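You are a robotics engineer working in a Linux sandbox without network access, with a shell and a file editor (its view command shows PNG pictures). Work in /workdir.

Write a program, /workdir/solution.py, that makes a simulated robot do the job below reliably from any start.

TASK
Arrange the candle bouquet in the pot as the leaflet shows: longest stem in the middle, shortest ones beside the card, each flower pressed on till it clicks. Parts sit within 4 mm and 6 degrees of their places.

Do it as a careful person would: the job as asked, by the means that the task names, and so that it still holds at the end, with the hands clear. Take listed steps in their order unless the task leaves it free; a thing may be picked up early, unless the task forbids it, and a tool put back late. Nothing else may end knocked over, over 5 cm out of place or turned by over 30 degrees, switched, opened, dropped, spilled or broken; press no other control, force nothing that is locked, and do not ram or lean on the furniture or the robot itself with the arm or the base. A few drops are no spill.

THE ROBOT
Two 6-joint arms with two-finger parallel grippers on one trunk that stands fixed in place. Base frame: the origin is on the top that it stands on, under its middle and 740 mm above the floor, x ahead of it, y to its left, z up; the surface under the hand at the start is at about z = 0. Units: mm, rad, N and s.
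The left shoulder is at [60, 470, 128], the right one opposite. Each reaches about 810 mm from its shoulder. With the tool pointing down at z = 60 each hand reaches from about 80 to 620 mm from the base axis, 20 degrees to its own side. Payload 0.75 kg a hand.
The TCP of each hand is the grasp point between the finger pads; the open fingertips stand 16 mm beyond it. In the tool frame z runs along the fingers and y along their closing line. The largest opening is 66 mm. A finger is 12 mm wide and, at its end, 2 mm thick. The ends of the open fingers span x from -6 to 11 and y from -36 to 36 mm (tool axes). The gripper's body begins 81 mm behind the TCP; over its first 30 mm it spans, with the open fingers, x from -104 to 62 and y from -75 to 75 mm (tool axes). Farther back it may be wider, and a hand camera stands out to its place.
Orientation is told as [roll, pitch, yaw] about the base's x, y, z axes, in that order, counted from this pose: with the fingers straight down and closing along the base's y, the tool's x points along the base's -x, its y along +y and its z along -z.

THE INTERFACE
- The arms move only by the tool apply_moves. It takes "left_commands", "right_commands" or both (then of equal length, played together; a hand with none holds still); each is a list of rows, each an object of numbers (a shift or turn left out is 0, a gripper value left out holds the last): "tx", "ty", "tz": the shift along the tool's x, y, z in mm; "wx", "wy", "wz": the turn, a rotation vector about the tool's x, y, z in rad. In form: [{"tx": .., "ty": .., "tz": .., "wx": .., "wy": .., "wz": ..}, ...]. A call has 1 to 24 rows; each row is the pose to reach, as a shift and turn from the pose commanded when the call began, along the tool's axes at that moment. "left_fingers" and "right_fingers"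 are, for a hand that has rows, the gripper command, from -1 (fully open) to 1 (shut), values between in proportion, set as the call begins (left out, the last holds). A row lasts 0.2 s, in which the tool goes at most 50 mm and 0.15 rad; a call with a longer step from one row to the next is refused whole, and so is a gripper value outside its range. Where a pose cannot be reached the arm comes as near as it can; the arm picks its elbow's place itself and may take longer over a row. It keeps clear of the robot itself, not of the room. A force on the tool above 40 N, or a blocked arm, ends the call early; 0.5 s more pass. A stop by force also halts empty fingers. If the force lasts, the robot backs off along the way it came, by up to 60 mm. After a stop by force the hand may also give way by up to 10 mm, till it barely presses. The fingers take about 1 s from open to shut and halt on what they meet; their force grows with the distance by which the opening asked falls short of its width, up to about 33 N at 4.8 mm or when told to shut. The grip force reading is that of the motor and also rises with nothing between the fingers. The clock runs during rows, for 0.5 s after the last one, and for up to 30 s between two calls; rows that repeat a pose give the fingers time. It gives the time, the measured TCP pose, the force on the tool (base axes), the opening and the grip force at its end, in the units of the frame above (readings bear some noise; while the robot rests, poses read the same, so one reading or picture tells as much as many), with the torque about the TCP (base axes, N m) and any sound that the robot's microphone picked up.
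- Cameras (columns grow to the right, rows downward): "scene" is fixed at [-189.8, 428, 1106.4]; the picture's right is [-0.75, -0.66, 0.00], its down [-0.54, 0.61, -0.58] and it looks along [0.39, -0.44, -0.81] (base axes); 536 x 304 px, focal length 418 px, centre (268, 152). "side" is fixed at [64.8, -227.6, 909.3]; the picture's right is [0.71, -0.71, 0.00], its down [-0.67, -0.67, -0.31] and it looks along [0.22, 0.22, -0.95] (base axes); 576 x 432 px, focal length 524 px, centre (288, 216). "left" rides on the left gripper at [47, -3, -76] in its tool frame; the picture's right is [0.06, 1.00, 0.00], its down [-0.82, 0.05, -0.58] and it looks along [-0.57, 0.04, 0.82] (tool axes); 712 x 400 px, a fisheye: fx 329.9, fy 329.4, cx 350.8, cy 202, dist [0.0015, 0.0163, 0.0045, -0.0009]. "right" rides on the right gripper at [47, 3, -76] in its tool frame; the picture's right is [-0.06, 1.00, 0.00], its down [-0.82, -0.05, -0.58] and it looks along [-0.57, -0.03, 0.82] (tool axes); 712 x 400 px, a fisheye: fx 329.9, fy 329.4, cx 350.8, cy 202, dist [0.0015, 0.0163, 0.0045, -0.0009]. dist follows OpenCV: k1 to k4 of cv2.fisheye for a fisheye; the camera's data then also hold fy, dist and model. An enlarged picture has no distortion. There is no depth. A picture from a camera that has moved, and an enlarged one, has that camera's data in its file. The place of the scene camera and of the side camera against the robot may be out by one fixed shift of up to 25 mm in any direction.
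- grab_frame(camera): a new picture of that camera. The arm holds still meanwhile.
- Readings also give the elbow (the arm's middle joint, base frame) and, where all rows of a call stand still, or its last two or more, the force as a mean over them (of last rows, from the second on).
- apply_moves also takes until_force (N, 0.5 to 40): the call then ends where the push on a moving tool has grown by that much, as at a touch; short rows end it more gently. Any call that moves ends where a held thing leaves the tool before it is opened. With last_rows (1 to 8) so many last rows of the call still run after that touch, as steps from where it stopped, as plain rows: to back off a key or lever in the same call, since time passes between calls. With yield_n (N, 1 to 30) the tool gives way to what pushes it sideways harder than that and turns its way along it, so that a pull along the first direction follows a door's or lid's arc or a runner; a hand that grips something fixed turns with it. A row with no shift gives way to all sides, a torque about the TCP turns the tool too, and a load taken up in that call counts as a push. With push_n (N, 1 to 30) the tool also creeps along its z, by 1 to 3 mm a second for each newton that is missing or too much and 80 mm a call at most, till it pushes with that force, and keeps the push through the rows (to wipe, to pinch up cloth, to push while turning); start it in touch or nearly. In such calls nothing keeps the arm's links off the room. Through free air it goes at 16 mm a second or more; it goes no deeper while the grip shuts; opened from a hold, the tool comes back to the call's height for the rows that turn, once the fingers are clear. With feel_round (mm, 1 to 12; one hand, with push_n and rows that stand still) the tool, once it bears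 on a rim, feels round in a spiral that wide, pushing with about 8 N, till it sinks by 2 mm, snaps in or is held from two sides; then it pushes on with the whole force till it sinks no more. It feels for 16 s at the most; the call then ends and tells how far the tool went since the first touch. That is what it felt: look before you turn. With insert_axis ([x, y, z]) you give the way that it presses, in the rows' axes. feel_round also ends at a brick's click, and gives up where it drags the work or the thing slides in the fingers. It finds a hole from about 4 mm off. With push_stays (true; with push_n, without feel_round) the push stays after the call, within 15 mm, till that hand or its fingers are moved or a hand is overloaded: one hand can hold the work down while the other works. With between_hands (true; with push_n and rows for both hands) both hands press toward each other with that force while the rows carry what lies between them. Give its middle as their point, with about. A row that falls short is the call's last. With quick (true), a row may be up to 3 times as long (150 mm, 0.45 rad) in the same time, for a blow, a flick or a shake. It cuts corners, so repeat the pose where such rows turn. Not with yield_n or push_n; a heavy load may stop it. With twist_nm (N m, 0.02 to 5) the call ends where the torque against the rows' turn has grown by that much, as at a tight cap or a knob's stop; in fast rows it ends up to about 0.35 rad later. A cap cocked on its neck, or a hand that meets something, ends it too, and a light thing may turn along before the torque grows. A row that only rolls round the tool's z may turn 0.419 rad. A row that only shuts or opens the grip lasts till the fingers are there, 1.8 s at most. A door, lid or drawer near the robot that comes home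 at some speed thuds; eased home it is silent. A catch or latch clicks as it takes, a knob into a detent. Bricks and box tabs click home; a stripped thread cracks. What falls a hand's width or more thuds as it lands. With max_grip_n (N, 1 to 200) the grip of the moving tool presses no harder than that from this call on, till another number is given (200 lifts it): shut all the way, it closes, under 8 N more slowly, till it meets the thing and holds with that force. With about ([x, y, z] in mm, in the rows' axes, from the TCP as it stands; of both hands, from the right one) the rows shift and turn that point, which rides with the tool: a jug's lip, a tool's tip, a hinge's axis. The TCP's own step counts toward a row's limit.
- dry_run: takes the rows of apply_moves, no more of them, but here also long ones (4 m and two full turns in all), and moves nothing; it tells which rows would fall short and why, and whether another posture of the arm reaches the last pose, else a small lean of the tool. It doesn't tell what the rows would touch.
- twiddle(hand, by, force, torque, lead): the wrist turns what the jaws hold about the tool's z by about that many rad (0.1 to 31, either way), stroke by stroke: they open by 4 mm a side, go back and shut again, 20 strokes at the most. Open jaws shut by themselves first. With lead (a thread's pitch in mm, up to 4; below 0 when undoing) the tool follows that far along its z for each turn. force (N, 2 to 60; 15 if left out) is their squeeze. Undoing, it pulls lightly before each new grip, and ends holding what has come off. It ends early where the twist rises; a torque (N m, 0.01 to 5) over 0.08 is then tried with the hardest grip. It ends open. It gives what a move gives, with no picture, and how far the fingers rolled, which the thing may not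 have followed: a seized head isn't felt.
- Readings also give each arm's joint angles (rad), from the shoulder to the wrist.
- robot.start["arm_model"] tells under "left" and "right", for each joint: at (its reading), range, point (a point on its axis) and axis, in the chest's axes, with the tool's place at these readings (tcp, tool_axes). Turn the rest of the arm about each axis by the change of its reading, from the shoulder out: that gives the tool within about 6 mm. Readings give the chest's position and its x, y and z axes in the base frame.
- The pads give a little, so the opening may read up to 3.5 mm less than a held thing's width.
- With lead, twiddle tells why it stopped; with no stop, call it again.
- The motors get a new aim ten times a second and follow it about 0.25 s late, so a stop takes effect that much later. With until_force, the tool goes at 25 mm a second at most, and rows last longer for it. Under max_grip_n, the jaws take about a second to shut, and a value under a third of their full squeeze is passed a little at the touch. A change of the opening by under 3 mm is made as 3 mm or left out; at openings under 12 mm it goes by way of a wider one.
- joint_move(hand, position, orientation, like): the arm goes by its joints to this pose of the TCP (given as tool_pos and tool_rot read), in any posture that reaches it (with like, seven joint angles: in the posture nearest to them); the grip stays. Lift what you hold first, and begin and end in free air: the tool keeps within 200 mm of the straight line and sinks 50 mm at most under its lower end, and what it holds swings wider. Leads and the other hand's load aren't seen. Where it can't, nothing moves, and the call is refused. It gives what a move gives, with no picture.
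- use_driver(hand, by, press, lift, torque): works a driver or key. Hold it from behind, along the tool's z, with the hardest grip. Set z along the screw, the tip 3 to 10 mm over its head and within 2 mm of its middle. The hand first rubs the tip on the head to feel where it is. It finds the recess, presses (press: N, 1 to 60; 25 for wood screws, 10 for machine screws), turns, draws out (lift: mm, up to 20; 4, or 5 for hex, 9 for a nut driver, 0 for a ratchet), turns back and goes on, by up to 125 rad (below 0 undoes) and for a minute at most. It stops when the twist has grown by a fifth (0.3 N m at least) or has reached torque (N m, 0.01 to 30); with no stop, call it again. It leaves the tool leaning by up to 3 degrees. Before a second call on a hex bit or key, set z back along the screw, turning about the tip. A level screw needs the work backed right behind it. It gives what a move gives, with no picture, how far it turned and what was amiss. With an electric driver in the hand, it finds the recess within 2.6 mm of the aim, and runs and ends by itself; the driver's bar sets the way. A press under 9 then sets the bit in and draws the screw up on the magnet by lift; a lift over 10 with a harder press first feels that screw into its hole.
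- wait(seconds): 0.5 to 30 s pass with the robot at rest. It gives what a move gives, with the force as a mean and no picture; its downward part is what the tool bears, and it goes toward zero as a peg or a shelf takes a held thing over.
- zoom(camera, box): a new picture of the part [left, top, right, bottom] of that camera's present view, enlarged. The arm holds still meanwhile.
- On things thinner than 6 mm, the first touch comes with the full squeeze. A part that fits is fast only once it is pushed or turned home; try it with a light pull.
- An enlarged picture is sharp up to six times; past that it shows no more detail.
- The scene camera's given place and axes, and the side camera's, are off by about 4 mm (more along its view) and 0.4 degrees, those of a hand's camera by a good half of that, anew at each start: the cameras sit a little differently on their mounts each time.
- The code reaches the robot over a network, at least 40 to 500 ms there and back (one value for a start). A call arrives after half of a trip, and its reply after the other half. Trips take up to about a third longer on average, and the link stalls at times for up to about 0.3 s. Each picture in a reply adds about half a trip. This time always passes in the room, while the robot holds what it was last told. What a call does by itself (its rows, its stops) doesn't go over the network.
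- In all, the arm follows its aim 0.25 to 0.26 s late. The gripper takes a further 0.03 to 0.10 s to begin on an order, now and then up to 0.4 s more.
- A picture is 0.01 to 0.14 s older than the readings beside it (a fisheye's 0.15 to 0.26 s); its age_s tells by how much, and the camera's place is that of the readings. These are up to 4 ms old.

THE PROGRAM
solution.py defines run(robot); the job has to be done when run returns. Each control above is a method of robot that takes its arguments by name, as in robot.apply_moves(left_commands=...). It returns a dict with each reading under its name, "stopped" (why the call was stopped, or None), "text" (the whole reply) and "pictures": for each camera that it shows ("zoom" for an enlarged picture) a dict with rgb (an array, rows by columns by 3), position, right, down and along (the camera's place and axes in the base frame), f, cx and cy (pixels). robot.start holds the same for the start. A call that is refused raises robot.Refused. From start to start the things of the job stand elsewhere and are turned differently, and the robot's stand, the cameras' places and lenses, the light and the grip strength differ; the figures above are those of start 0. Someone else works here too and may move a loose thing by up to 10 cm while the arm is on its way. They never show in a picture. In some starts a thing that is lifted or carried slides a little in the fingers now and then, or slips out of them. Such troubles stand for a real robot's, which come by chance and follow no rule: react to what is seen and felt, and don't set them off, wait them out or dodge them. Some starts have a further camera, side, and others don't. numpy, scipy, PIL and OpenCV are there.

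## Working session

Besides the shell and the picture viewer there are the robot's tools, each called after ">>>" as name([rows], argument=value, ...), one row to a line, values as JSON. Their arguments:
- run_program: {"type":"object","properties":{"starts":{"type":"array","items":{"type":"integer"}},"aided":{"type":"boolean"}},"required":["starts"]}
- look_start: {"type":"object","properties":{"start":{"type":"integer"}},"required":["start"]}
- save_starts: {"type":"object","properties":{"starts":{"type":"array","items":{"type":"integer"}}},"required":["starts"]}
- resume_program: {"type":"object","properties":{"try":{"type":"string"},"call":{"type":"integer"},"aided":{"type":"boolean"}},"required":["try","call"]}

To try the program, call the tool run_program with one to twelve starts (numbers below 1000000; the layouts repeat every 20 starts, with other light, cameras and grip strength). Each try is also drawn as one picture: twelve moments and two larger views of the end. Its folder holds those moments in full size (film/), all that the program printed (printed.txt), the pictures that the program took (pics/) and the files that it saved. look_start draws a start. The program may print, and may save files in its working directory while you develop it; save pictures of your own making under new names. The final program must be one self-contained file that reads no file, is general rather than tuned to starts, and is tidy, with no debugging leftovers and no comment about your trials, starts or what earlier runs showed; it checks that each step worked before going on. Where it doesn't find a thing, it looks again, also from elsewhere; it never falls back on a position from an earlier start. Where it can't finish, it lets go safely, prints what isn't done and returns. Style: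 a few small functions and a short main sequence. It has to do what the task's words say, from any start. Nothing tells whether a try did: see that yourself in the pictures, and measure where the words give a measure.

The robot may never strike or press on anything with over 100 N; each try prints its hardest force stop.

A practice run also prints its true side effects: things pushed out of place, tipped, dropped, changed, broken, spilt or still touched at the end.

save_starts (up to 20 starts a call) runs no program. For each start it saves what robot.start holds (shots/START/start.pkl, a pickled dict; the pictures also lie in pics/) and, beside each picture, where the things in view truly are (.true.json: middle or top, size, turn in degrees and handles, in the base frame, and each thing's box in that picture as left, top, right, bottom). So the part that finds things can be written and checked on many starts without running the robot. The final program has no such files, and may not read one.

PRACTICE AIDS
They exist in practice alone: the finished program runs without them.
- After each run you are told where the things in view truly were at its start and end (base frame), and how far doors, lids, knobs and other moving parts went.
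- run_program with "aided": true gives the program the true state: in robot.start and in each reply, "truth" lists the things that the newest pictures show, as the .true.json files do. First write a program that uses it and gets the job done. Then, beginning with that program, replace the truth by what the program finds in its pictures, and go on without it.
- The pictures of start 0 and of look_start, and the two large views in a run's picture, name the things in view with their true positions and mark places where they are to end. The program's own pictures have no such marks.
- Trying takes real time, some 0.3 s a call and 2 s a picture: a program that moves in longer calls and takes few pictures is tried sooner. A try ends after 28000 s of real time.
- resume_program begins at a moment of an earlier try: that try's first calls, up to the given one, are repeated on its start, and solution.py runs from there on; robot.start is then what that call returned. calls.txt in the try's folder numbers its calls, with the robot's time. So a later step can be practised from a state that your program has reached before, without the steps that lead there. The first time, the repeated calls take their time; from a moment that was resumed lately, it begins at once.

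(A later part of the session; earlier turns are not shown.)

View /tmp/m.png

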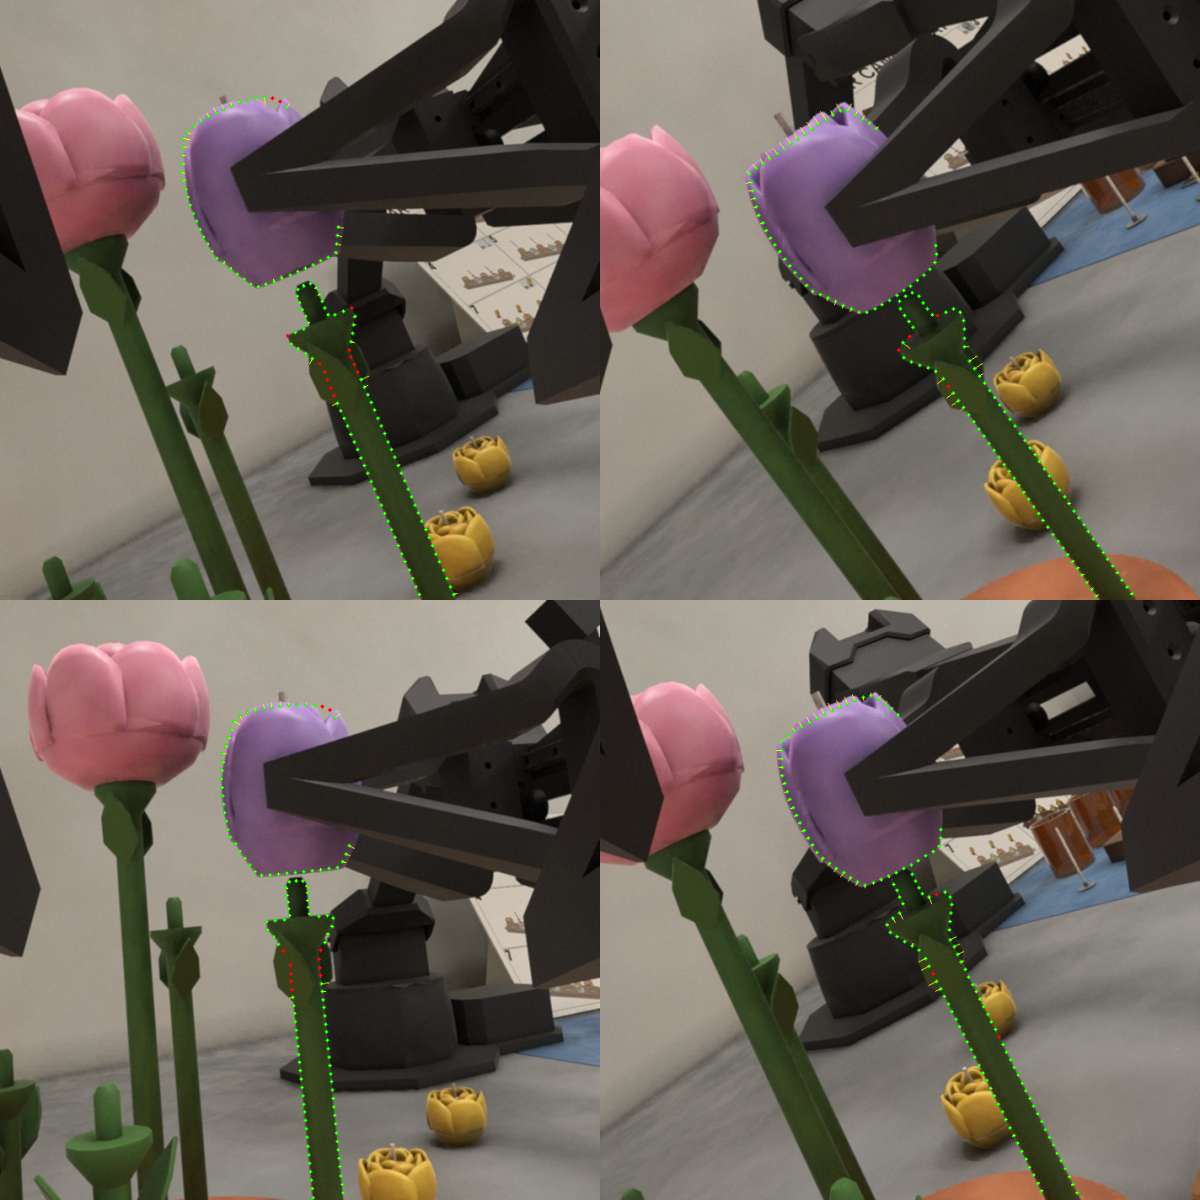

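```bash
cd /workdir && wc -l src/*.py && cat src/a_geometry.py src/b_kit.py src/c_arm.py
```

```text
   93 src/a_geometry.py
  117 src/b_kit.py
  123 src/c_arm.py
   96 src/d_move.py
  185 src/e_plan.py
  237 src/f_see.py
   91 src/g_pot.py
  179 src/h_survey.py
  299 src/i_work.py
 1420 total
"""Arrange the candle bouquet in the pot, in the order of the leaflet.

Both arms are calibrated on the pot and the parts are found with the hand cameras.
Each part is then carried over its place, lined up in pictures from two sides, set
in, and looked at again. Lengths are in mm; a pose is a 4 x 4 matrix.
"""
from contextlib import suppress
from copy import copy
from dataclasses import dataclass, replace
from itertools import product

import cv2
import numpy as np
from numpy.linalg import inv, norm
from scipy import ndimage
from scipy.optimize import least_squares
from scipy.sparse.csgraph import dijkstra
from scipy.spatial.distance import cdist
from scipy.spatial.transform import Rotation

RANDOM = np.random.default_rng(0)


class Trouble(Exception):
    """A step did not work."""


class NoWay(Trouble):
    """An arm cannot get to where it should."""


class Refusal(Trouble):
    """The robot did not make a move."""


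# ---------------------------------------------------------------- geometry

def unit(v):
    return v / (norm(v, axis=-1, keepdims=True) + 1e-12)


def shift(v):
    pose = np.tile(np.eye(4), np.shape(v)[:-1] + (1, 1))
    pose[..., :3, 3] = v
    return pose


def rise(height):
    return shift(np.multiply.outer(height, [0, 0, 1]))


def spin(angle, i=0, j=1):
    pose = np.tile(np.eye(4), np.shape(angle) + (1, 1))
    pose[..., i, i] = pose[..., j, j] = np.cos(angle)
    pose[..., j, i], pose[..., i, j] = np.sin(angle), -np.sin(angle)
    return pose


def pitch(angle):
    return spin(angle, 2, 0)


def twist(v):
    """The pose with this shift and rotation vector."""
    pose = shift(v[:3])
    pose[:3, :3] = cv2.Rodrigues(np.array(v[3:], float))[0]
    return pose


def untwist(pose):
    return np.concatenate([pose[..., :3, 3], Rotation.from_matrix(pose[..., :3, :3]).as_rotvec()], -1)


def carry(pose, points):
    return np.asarray(points, float) @ np.swapaxes(pose[..., :3, :3], -1, -2) + pose[..., None, :3, 3]


def pointing(origin, axis):
    """The pose at origin with its z along axis and its y level."""
    lean = np.arctan2(norm(axis[:2]), axis[2])
    return shift(origin) @ spin(np.arctan2(axis[1], axis[0])) @ pitch(lean)


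def nearest_turn(pose, other):
    """pose, turned about its z to be as like other as it can."""
    m = inv(pose) @ other
    return pose @ spin(np.arctan2(m[1, 0] - m[0, 1], m[0, 0] + m[1, 1]))


def grid(*axes):
    return np.stack(np.meshgrid(*axes, indexing='ij'), -1)


# ---------------------------------------------------------------- the kit

@dataclass(eq=False)
class Kind:
    """A sort of thing. Its origin is at its foot (the pot's: on its top), z along its axis."""
    name: str
    colour: str
    shapes: list                # (colour, convex pieces whose joint outline shows in it)
    solids: list                # (radius, z0, z1) or (half x, half y, z0, z1)
    length: float = 0
    centre: float = 0           # the height of its bulk
    turns: np.ndarray = None    # the turns about z that leave it as it is
    grasps: list = None
    ragged: tuple = (0, 0)      # the heights between which leaves or petals blur its outline


@dataclass(eq=False)
class Grasp:
    tool: np.ndarray            # in the thing's axes
    width: float
    cost: float


@dataclass(eq=False)
class Thing:
    kind: Kind
    pose: np.ndarray

    @property
    def middle(self):
        return (self.pose @ rise(self.kind.centre))[:3, 3]


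def lathe(*profile):
    """Points of a solid of revolution, from (radius, height) pairs."""
    a = np.linspace(0, 2 * np.pi, 36, endpoint=False)
    return np.vstack([np.c_[r * np.cos(a), r * np.sin(a), 0 * a + z] for r, z in profile])


def brick(x, y, *heights):
    return grid([-x, x], [-y, y], heights).reshape(-1, 3)


def pinches(at, tilts, depth, width, cost=0):
    """Grasps along y of the pose at, leaning by tilts (degrees) from pointing down its z."""
    return [Grasp(at @ pitch(np.pi - np.radians(tilt)) @ spin(roll) @ shift([-3.7, 0, -depth]), width,
                  cost + abs(tilt - 25) / 30) for tilt, roll in product(tilts, (0, np.pi))]


TURNS = spin(np.radians(np.arange(0, 360, 10)))


def stem(name, top):
    pieces = [lathe((2.2, 0), (3.5, 1.3), (3.5, 10), (3.5, 20), (3.5, top - 18)),
              lathe((3.5, top - 18), (8, top - 11), (8, top - 9)), lathe((2.5, top - 9), (2.5, top - 1.5), (1.6, top))]
    solids = [(3.5, 0, top), (8, top - 25, top - 9), (12, top - 19, top - 12)]
    grasps = []
    for z in range(37, top - 35, 4 if top < 100 else 12):
        grasps += pinches(rise(z), (45, 55, 65, 75, 90), 7, 7, z / 100) + pinches(rise(z), (70, 90), 12.5, 7, 1.5)
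    return Kind(name, 'green', [('green', pieces)], solids, top, top / 2, TURNS, grasps, (top - 33, top - 11.5))


def flower(name, colour, top, waist, *profile):
    radius = max(r for r, _ in profile)
    solids = [(radius, 6, profile[-1][1]), (radius - 6, 0, top)]
    grasps = pinches(rise(waist), range(0, 141, 10), 6, 2 * radius)
    return Kind(name, colour, [(colour, [lathe(*profile)])], solids, top, .44 * top, TURNS, grasps, (profile[1][1] + .3, top))


def greeting_pick():
    edges = rise(52) @ spin(np.pi / 2)
    grasps = pinches(edges, (20, 25, 30, 40, 50, 60, 75, 90), 10, 42) + pinches(edges, (60, 75, 90), 14, 42, 1)
    grasps += pinches(rise(54), range(0, 81, 20), 7, 4)
    shapes = [('white', [brick(21, 2, 39, 64)]), ('stick', [np.r_[brick(4, 1, 0), brick(5, 2, 1, 39)]])]
    return Kind('greeting pick', 'white', shapes, [(21, 2, 39, 64), (5, 2, 0, 39)], 64, 52, TURNS[::18], grasps)


def hole(x, y):
    return 'hole', [lathe((3.78, -1.83)) + [x, y, 0], lathe((5.4, 0)) + [x, y, 0]]


def slot(x, y):
    return 'hole', [brick(5.3, 2.3, -1.3) + [x, y, 0], brick(6.6, 3.6, 0) + [x, y, 0]]


LONG, MEDIUM, SHORT = stem('long stem', 160), stem('medium stem', 122), stem('short stem', 84)
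PEONY = flower('peony', 'pink', 39, 19, (11.2, 0), (22.2, 8.8), (23.1, 14), (23.3, 20), (22.1, 26), (20.3, 30))
TULIP = flower('tulip', 'purple', 45, 18, (10.2, 0), (15.9, 10.1), (16.6, 17), (16.5, 24), (15.4, 31), (12.2, 38))
ROSE = flower('rose', 'yellow', 37, 17, (10.6, 0), (18.2, 9.5), (19, 15), (19.1, 21), (18, 27), (17.5, 29.3))
FLOWERS, CARD = (PEONY, TULIP, ROSE), greeting_pick()
HOLES = [(LONG, PEONY, 0, 4), (MEDIUM, TULIP, 34, 32), (MEDIUM, TULIP, -34, 32),
         (SHORT, ROSE, 38, -20), (SHORT, ROSE, -38, -20)]
SLOT, DEPTH, SHORT_BY, PEG, POT_TOP = (0, -46), 30, 8, 9, 75
POT_BODY = Kind('pot', 'clay', [('clay', [lathe((61.9, -72.6), (62, -3.3), (58.7, 0))])], [(62, -POT_TOP, 0)])
POT = Kind('pot', 'clay', POT_BODY.shapes + [slot(*SLOT)] + [hole(x, y) for *_, x, y in HOLES], POT_BODY.solids)
BLOCK = Kind('block', 'wood', [('wood', [brick(85, 55, 0, 26)])], [(85, 55, 0, 28)], 28, 14)
# The parts in the leaflet's order, each with its place in the pot's axes.
PLACES = [Thing(stem, shift([x, y, -DEPTH])) for stem, _, x, y in HOLES]
PLACES += [Thing(flower, shift([x, y, stem.length - DEPTH - PEG])) for stem, flower, x, y in HOLES]
PLACES += [Thing(CARD, shift([*SLOT, -DEPTH]))]
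STEM_UNDER, TALL = dict(zip(PLACES[5:10], PLACES)), PLACES[5:8]
KIT = [BLOCK] + [place.kind for place in PLACES]


def distance(thing, points):
    """How far the points are from the thing's surface."""
    back = inv(thing.pose).astype(np.float32)
    x, y, z = (back[:3, :3] @ points.reshape(-1, 3).T.astype(np.float32) + back[:3, 3:])
    radial, result = np.sqrt(x * x + y * y), np.inf
    for *half, z0, z1 in thing.kind.solids:
        side = radial - half[0] if len(half) == 1 else np.maximum(abs(x) - half[0], abs(y) - half[1])
        end = np.maximum(z0 - z, z - z1)
        corner = np.sqrt(side * side + end * end)
        result = np.minimum(result, np.where((side > 0) & (end > 0), corner, np.maximum(side, end)))
    return result.reshape(points.shape[:-1])


# ---------------------------------------------------------------- an arm

SIDES = {'left': -1, 'right': 1}
LOWEST = np.array([-3.0, -1.75, 0.5, -2.95, -1.75, -2.95])     # a straighter elbow may flip over
HIGHEST = np.array([3.0, 1.17, 3.0, 2.95, 2.1, 2.95])
SAG = np.array([0, 16, 6, 0, 2, 0]) / 1e3               # how far the joints rest beyond their command
FRICTION = np.array([3, 13, 5, 3.5, 3.5, 3.5]) / 1e3    # how far they trail it
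# The spread of what calibration finds: joint zeros, base, wrist give, camera place and turn.
SPREAD = np.r_[np.radians([1, 1, 1, 3, 3, 3]), 6, 6, 6, np.radians([.4, .4]), 2, 2, 2, np.radians([.3] * 3)]
DOWNWARD = np.diag([-1., 1, -1])
REST = np.array([.35, -.3, 1.5, 0, 1.8, -1.2])         # out of the way, with the table in view
OPEN, SPARE = 66, 16                                    # the widest opening; by how much it exceeds a part


def links(side, q):
    """The poses of the elbow, the wrist and the tool at joint angles q."""
    q = np.moveaxis(q, -1, 0)
    elbow = shift([60, -470 * side, 128]) @ spin(side * q[0]) @ pitch(q[1]) @ shift([60, 0, 300]) @ pitch(q[2])
    wrist = elbow @ rise(300) @ spin(side * q[3])
    return elbow, wrist, wrist @ pitch(q[4]) @ spin(side * q[5]) @ rise(199.8)


def joints(side, tool, near):
    """The joint angles for a tool pose, with the wrist turned over if that is nearer to near."""
    x, y, z = np.moveaxis(tool[..., :3, 3] - 199.8 * tool[..., :3, 2] - [60, -470 * side, 128], -1, 0)
    upper, crook, heading = np.hypot(60, 300), np.arctan2(60, 300), np.arctan2(y, x)
    bend = np.arccos(np.clip((x * x + y * y + z * z - upper ** 2 - 300 ** 2) / (600 * upper), -1, 1))
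    lift = np.arctan2(np.hypot(x, y), z) - np.arctan2(300 * np.sin(bend), upper + 300 * np.cos(bend))
    m = pitch(-lift - bend) @ spin(-heading) @ tool
    q = np.stack([side * heading, lift - crook, bend + crook, side * np.arctan2(m[..., 1, 2], m[..., 0, 2]),
                  np.arccos(np.clip(m[..., 2, 2], -1, 1)), side * np.arctan2(m[..., 2, 1], -m[..., 2, 0])], -1)
    over = q * [1, 1, 1, 1, -1, 1] - np.pi * np.sign(q) * [0, 0, 0, 1, 0, 1]
    here, there = (norm(v - near, axis=-1) + 9 * (slack(v) < 0) for v in (q, over))
    return np.where((there < here)[..., None], over, q)


def slack(q):
    """How far the joints are from their limits."""
    return np.minimum(q - LOWEST, HIGHEST - q).min(-1)


def hand_balls(gap):
    """Balls (x, y, z, radius) that fill the hand, in the tool's axes."""
    balls = [(-1.5, y, -86, 23) for y in range(-57, 58, 19)]
    balls += [(-80, 0, -111, 37), (-45, 0, -108, 24), (47, 0, -81, 16), (28, 0, -81, 14),
              (-9, 0, -125, 38), (-9, 0, -160, 38), (0, 0, -200, 44)]
    for z in (15.3, 10, 4, -3, -11, -21, -33, -46, -60):
        radius = min(1 + .2 * (16.5 - z), 14)
        x0, x1 = np.interp(z, [-72, -47, 16.5], [-22, -29, -1.2]), np.interp(z, [-72, -48, -33, 16.5], [22, 29, 19.5, 8.7])
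        balls += [(x, s * (gap / 2 + radius), z, radius) for x in np.linspace(x0 + .8 * radius, x1 - .8 * radius, 3)
                  for s in (-1, 1)]
    return np.array(balls)


def lens(picture):
    pose = shift(picture['position'])
    pose[:3, :3] = np.c_[picture['right'], picture['down'], picture['along']]
    return pose


class Arm:
    def __init__(self, robot, hand, readings):
        self.robot, self.hand, self.side, self.readings = robot, hand, SIDES[hand], readings
        self.camera = robot.start['pictures'][hand]
        self.mount = inv(self.reading()) @ lens(self.camera)
        self.calibration, self.bias = np.zeros(len(SPREAD)), np.zeros(6)
        self.command, self.opening = self.q - SAG, OPEN
        self.load = None        # the thing held, with its pose in the tool's axes
        self.width = 0          # of what the fingers hold
        self.white = None       # the camera's colour cast

    def read(self, name):
        return self.readings[f'{self.hand}_{name}']

    def reading(self):
        pose = shift(self.read('tool_pos'))
        pose[:3, :3] = Rotation.from_euler('xyz', self.read('tool_rot')).as_matrix() @ DOWNWARD
        return pose

    @property
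    def q(self):
        return joints(self.side, self.reading(), np.delete(self.read('joint angles'), 2))

    def play(self, q, calibration):
        """By how much the joints truly stand beyond their readings q."""
        _, wrist, tool = links(self.side, q)
        torque = np.cross(.095 * tool[..., :3, 2] - .008 * tool[..., :3, 0], [0, 0, -8.8])
        play = np.zeros(q.shape) + calibration[:6]
        play[..., 3] += (.0105 + calibration[9]) * (torque * wrist[..., :3, 2]).sum(-1) * self.side
        play[..., 4] += (.0105 + calibration[10]) * (torque * wrist[..., :3, 1]).sum(-1)
        return play

    def tool(self, q=None):
        """The true pose of the tool, now or at joint readings q."""
        q = self.q if q is None else q
        return shift(self.calibration[6:9]) @ links(self.side, q + self.play(q, self.calibration))[2]

    def eye(self, q):
        """The true pose of the camera at joint readings q."""
        return self.tool(q) @ shift(self.calibration[11:14]) @ self.mount @ twist(np.r_[0, 0, 0, self.calibration[14:]])

    def solve(self, tool, near=None):
        """The joint readings at which the tool truly has this pose."""
        q = joints(self.side, shift(-self.calibration[6:9]) @ tool, self.command if near is None else near)
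        return q - self.play(q - self.calibration[:6], self.calibration)

    def balls(self, q, gap, load=None):
        """Centres and radii of balls that fill the forearm, the hand and its load."""
        balls = hand_balls(gap)
        for *half, z0, z1 in load.kind.solids if load else ():
            radius = max(half)
            ends = min(z0 + radius, (z0 + z1) / 2), max(z1 - radius, (z0 + z1) / 2)
            centres = (load.pose @ rise(np.linspace(*ends, int((ends[1] - ends[0]) / 12) + 1)))[:, :3, 3]
            balls = np.r_[balls, np.c_[centres, [radius] * len(centres)]]
        elbow, _, tool = shift(self.calibration[6:9]) @ np.array(links(self.side, q + self.play(q, self.calibration)))
        forearm = carry(elbow, np.outer(range(0, 300, 50), [0, 0, 1]))
        return np.concatenate([forearm, carry(tool, balls[:, :3])], -2), np.r_[[42] * 6, balls[:, 3]]

    def body(self):
        """The balls (x, y, z, radius) that fill the forearm and the hand now."""
        centres, radii = self.balls(self.q[None], self.read('finger_gap'))
        return np.c_[centres[0], radii]
```

```bash
cd /workdir && cat src/d_move.py src/e_plan.py
```

```text
    def call(self, control, **arguments):
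        """Run a control of the robot; a stop or a refusal is a trouble."""
        try:
            reply = getattr(self.robot, control)(**arguments)
        except self.robot.Refused as refusal:
            raise Refusal(f'refused: {refusal}')
        self.readings.update(reply)
        self.readings['clicked'] |= 'snap' in str(reply.get('heard'))
        if reply.get('stopped'):
            self.command = self.q - SAG
            raise Trouble(reply['stopped'])
        return reply

    def swing(self, q, halvings=4):
        """Go straight in joint space; what the robot refuses as a whole, in halves."""
        pose = links(self.side, q - SAG)[2]
        try:
            self.call('joint_move', hand=self.hand, position=pose[:3, 3].tolist(), like=np.insert(q - SAG, 2, 0).tolist(),
                      orientation=Rotation.from_matrix(pose[:3, :3] @ DOWNWARD).as_euler('xyz').tolist())
        except Refusal:
            if not halvings:
                raise
            for goal in (self.q + q) / 2, q:
                self.swing(goal, halvings - 1)
        self.command = q - SAG
        if norm((self.tool() - self.tool(q))[:3, 3]) > 40:
            raise Trouble(f'the {self.hand} arm has not arrived')

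    def glide(self, way, step, rest=0, **options):
        """Command the joint angles of way in turn, in rows of about step mm."""
        start, commands = inv(links(self.side, self.command)[2]), [self.command]
        for q in way:
            move = untwist(inv(links(self.side, commands[-1])[2]) @ links(self.side, q)[2])
            count = max(norm(move[:3]), 300 * norm(move[3:])) / step
            commands += list(np.linspace(commands[-1], q, int(min(count, 20 / len(way) - 1)) + 2)[1:])
        rows = [dict(zip(('tx', 'ty', 'tz', 'wx', 'wy', 'wz'), untwist(start @ pose).tolist()))
                for pose in links(self.side, np.array(commands[1:] + commands[-1:] * rest))[2]]
        self.call('apply_moves', **{f'{self.hand}_commands': rows, f'{self.hand}_fingers': 1 - 2 * self.opening / OPEN},
                  **options)
        self.command = commands[-1]

    def grip(self, opening):
        self.opening = opening
        self.glide([self.command], 1, rest=3)

    def holds(self):
        return max(self.width - 6, .5) < self.read('finger_gap') < self.width + 4

    def reach(self, tool):
        q = self.solve(tool)
        if slack(q) < -.04:
            raise Trouble('out of reach')
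        return q

    def slide(self, tool, step=10):
        """Go straight to a pose nearby, leading each joint by its friction."""
        now = self.tool()
        move = untwist(inv(now) @ tool)
        way = np.array([self.reach(now @ twist(move * share)) for share in (.25, .5, .75, 1)])
        self.glide(way - SAG + self.bias + np.clip(way[-1] - self.q, -FRICTION, FRICTION), step, rest=2)

    def settle(self, tool, back, tolerance=1., tries=3):
        """Come to a pose from a little way back, so that every joint arrives moving."""
        q = self.reach(tool)
        run = q - self.solve(shift(back) @ tool, q)
        run = np.sign(run) * np.maximum(abs(run), 2.5 * FRICTION)
        for _ in range(tries):
            self.glide([q - run - SAG + self.bias, q - SAG + self.bias + np.sign(run) * FRICTION], 8, rest=2)
            if norm((self.tool()[:3, 3] - tool[:3, 3]) * [1, 1, .5]) < tolerance:
                return
            self.bias = np.clip(self.bias + .5 * (q - self.q), -FRICTION, FRICTION)

    def creep(self, tool):
        """Come to a pose close by without first going back, by urging on the joints that fall short."""
        self.slide(tool, 3)
        for _ in range(10):
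            if norm((self.tool()[:3, 3] - tool[:3, 3]) * [1, 1, .4]) < .7:
                return
            self.glide([self.command + .7 * (self.reach(tool) - self.q)], 2, rest=1)

    def lower(self, tool, force, step=5):
        """Sink to a pose, holding the line, till there, bearing with force or clicked; tell what height is left."""
        for _ in range(40):
            height = self.tool()[2, 3] - tool[2, 3]
            if height < 1 or self.read('force')[2] > force or self.readings['clicked']:
                break
            level, below = self.reach(rise(height) @ tool), self.reach(rise(max(height - step, 0)) @ tool)
            self.glide([self.command + .6 * (level - self.q) + below - level], 2)
        return height

    def feel(self):
        """Feel round for a hole while pressing lightly down."""
        self.glide([self.command], 1, rest=1, push_n=8, feel_round=4, insert_axis=(-self.reading()[2, :3]).tolist())
        self.command = self.q


# ---------------------------------------------------------------- planning

class Room:
    """What the arms have to keep clear of."""

    def __init__(self, robot):
        self.readings = dict(robot.start, clicked=False)
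        self.arms = [Arm(robot, hand, self.readings) for hand in SIDES]
        self.calibrated = False
        self.pot = None
        self.loose = []
        self.placed = {}        # for each of the PLACES that is filled, the part in it
        self.unseen = 190       # the height up to which anything may stand, till the table has been seen
        self.far, self.left = 440, 360
        self.setbacks = 0       # the troubles since a part was last placed
        self.tried = []         # the arms that have gone for a part since then

    def other(self, arm):
        return self.arms[arm is self.arms[0]]

    def things(self, but=None):
        return [thing for thing in [self.pot, *self.placed.values(), *self.loose] if thing and thing is not but]

    def held(self):
        return [Thing(arm.load.kind, arm.tool() @ arm.load.pose) for arm in self.arms if arm.load]

    def space(self, points, things):
        """The free space round points. The table counts as lower for fingertips, which may touch it."""
        x, y, z = np.moveaxis(points.astype(np.float32), -1, 0)
        table, trunk = np.maximum(z + 3, np.minimum(3 * z + 6, 9)), np.hypot(x, y)
        leaflet, next_kit = .8 * (self.far - x) + .58 * z, np.maximum(self.left - y, z - 100)
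        free = [table - self.unseen, leaflet, next_kit, x + 150, 640 - x, 620 - abs(y), trunk - 28, np.maximum(trunk - 58, z - 70)]
        return np.minimum.reduce(free + [distance(thing, points) for thing in things])

    def clearance(self, arm, q, gap, things, load=None):
        centres, radii = arm.balls(q, gap, load)
        return (self.space(centres, things) - radii).min(-1)

    def apart(self, arm, q, other_q):
        """How far the arm at q is from the other arm at other_q."""
        other = self.other(arm)
        (a, ra), (b, rb) = arm.balls(q, arm.opening, arm.load), other.balls(other_q[None], other.opening, other.load)
        a, ra, b, rb = a[:, ra > 5], ra[ra > 5], b[0, rb > 5], rb[rb > 5]
        square = (a * a).sum(-1)[..., None] + (b * b).sum(-1) - 2 * a @ b.T
        return (np.sqrt(abs(square)) - ra[:, None] - rb).min((1, 2))

    def safety(self, arm, q):
        free = self.clearance(arm, q, arm.read('finger_gap'), self.things(), arm.load)
        return np.minimum(free, self.apart(arm, q, self.other(arm).q) - 20)


def passable(room, arm, a, b, margins, wide):
    """Whether the way from joint angles a to b is clear by wide; near its ends it may be as tight as they are."""
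    ends = arm.balls(np.linspace(a, b, 5), OPEN)[0]
    length = norm(np.diff(ends, axis=0), axis=-1).max(-1).sum()
    share = np.linspace(0, 1, int(length / 20) + 3)[1:-1]
    need = np.minimum(margins[0] + .1 * length * share, margins[1] + .1 * length * (1 - share)) - 3
    for part in (slice(1, None, 3), slice(None)):
        if len(share[part]) and (room.safety(arm, a + np.outer(share[part], b - a)) < np.minimum(need[part], wide)).any():
            return False
    return True


def scatter(arm, ends):
    """Joint angles round the ends of a way: raised, drawn back, folded towards the rest pose, with the wrist turned."""
    tools, (up, back, inward, fold, unwind, stir) = arm.tool(ends), RANDOM.random((6, 45, 2, 1)) ** 1.5
    home = unit(([60, -470 * arm.side, 0] - tools[:, :3, 3]) * [1, 1, 0])
    q = arm.solve(shift(up * [0, 0, 280] - 100 * back * tools[:, :3, 2] + 220 * inward * home) @ tools, ends)
    wrist = np.arange(6) > 2
    q += fold * np.where(wrist, unwind, 1) * (REST - q) + wrist * stir * RANDOM.normal(0, .7, q.shape)
    return np.r_[[REST], q[slack(q) > 0]]


def detour(room, arm, goal, wide):
    """A short way to goal that is clear by wide; or None."""
    ends = np.array([arm.q, goal])
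    nodes = scatter(arm, ends)
    nodes = np.r_[ends, nodes[room.safety(arm, nodes) > wide]]
    margin, free = room.safety(arm, nodes), set()
    tight = np.r_[0, 0, 80 / np.minimum(margin[2:], 150)]
    cost = norm((nodes[:, None] - nodes) * [1, 1, 1, .3, .4, .2], axis=-1) * (2 + tight + tight[:, None]) + .8
    for _ in range(200):
        following, legs = dijkstra(cost, indices=1, return_predecessors=True)[1], [(0, 0)]
        if following[0] < 0:
            break
        while legs[-1][1] != 1:
            legs.append((legs[-1][1], following[legs[-1][1]]))
        for i, j in legs[1:]:
            if (i, j) not in free and not passable(room, arm, nodes[i], nodes[j], margin[[i, j]], wide):
                cost[i, j] = cost[j, i] = np.inf
                break
            free.add((i, j))
        else:
            return [nodes[j] for _, j in legs[1:]]


def travel(room, arm, *goals):
    """Go to one of the goals (joint angles), by as wide a way as can be found."""
    for wide, goal in product((40, 40, 28, 28, 18, 18, 18, 12, 12, 12), goals):
        way = detour(room, arm, goal, wide)
        if way:
            for q in way:
                arm.swing(q)
            return
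    raise NoWay(f'no free way for the {arm.hand} arm')


def park(room, arm):
    if abs(arm.q - REST).max() > .1:
        travel(room, arm, REST)
    if not arm.load and arm.opening < OPEN:
        arm.grip(OPEN)


def rate(room, arm, part, pose, grasps):
    """For each grasp and turn, by what margin the arm can come, hold the part at pose, and go."""
    tools = pose @ part.kind.turns @ np.array([grasp.tool for grasp in grasps])[:, None]
    widths = np.array([grasp.width for grasp in grasps])
    q = arm.solve(tools, np.zeros(6))
    stages = [(arm.solve(tools @ rise(-d), q), SPARE) for d in (0, 20, 45)]
    stages += [(arm.solve(rise(d) @ tools, q), 0) for d in (20, 45)]
    free = np.min([np.minimum(60 * slack(v) + 2, 40 * (abs(v[..., 4]) - .1)) for v, _ in stages], 0)
    free[np.max([abs(v - q).max(-1) for v, _ in stages], 0) > .7] = -9
    limber = free.clip(0, 30) / 20
    for (v, spare), width in product(stages, np.unique(widths)):
        live = (free > 0) & (widths == width)[:, None]
        free[live] = np.minimum(free[live], room.clearance(arm, v[live], width + spare, room.things(but=part)))
    free[free > 0] = np.minimum(free[free > 0], room.apart(arm, stages[2][0][free > 0], REST) - 45)
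    roomy = free.copy()
    for height in 40, 90:
        v = arm.solve(rise(height) @ tools[free > 0] @ rise(-45), q[free > 0])
        roomy[free > 0] = np.minimum(roomy[free > 0], room.clearance(arm, v, widths.min() + SPARE, room.things(but=part)))
    own = []
    for grasp in grasps:
        balls = hand_balls(grasp.width + SPARE)
        own.append((distance(Thing(part.kind, inv(grasp.tool)), balls[:, :3]) - balls[:, 3]).min())
    return np.minimum(free, np.clip(np.add(own, 3), -9, 7)[:, None]) + roomy.clip(0, 30) / 10 + limber - 1


@dataclass(eq=False)
class Move:
    """One arm takes the part in this grasp, for a place in the bouquet or else for a spot on the table."""
    merit: float
    arm: Arm
    part: Thing
    grasp: Grasp
    place: Thing = None
    spot: np.ndarray = None


def best_move(room, part, goal):
    moves, grasps = [], part.kind.grasps
    for arm in room.arms:
        pick, put = (rate(room, arm, part, pose, grasps) for pose in (part.pose, goal))
        for grasp, turn, margin in zip(grasps, pick.argmax(1), np.minimum(pick.max(1), put.max(1))):
            merit = margin - grasp.cost - 3 * max(3 - margin, 0) - min(2 * room.tried.count(arm), 4)
            moves.append(Move(merit, arm, part, replace(grasp, tool=part.kind.turns[turn] @ grasp.tool)))
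    return max(moves, key=lambda move: move.merit)


def free_spots(room, kind, count):
    """Poses in which a part may be put down on the open table."""
    points = RANDOM.uniform([120, -250, 0], [400, 200, 0], (300, 3))
    free = np.minimum.reduce([distance(thing, points) for thing in room.things()] + [norm(points, axis=1) - 70])
    points = points[np.argsort(-np.minimum(free, 60 + kind.length / 3) - RANDOM.random(300))[:count]]
    lying = rise(min(kind.solids[0][:-2]) + 2) @ spin(np.pi / 2, 1, 2) @ rise(-kind.centre)
    return [shift(point) @ (rise(1) if kind in FLOWERS and i % 2 else spin(RANDOM.uniform(0, 7)) @ lying)
            for i, point in enumerate(points)]


def release_pose(room, place):
    """Where a part is let go: a flower pressed home, the others just short of the floor of their hole."""
    return room.pot.pose @ place.pose @ rise(0 if place in STEM_UNDER else SHORT_BY)


def plan(room, part, place):
    """Bring the part to its place, or first to a spot on the table where it can be taken better."""
    goal = release_pose(room, place)
    best = replace(best_move(room, part, goal), place=place)
    for spot in free_spots(room, part.kind, 16) if best.merit < 1 else ():
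        first = best_move(room, part, spot)
        merit = min(first.merit, best_move(room, Thing(part.kind, spot), goal).merit) - 2
        if merit > best.merit:
            best = replace(first, merit=merit, spot=spot)
    return best
```

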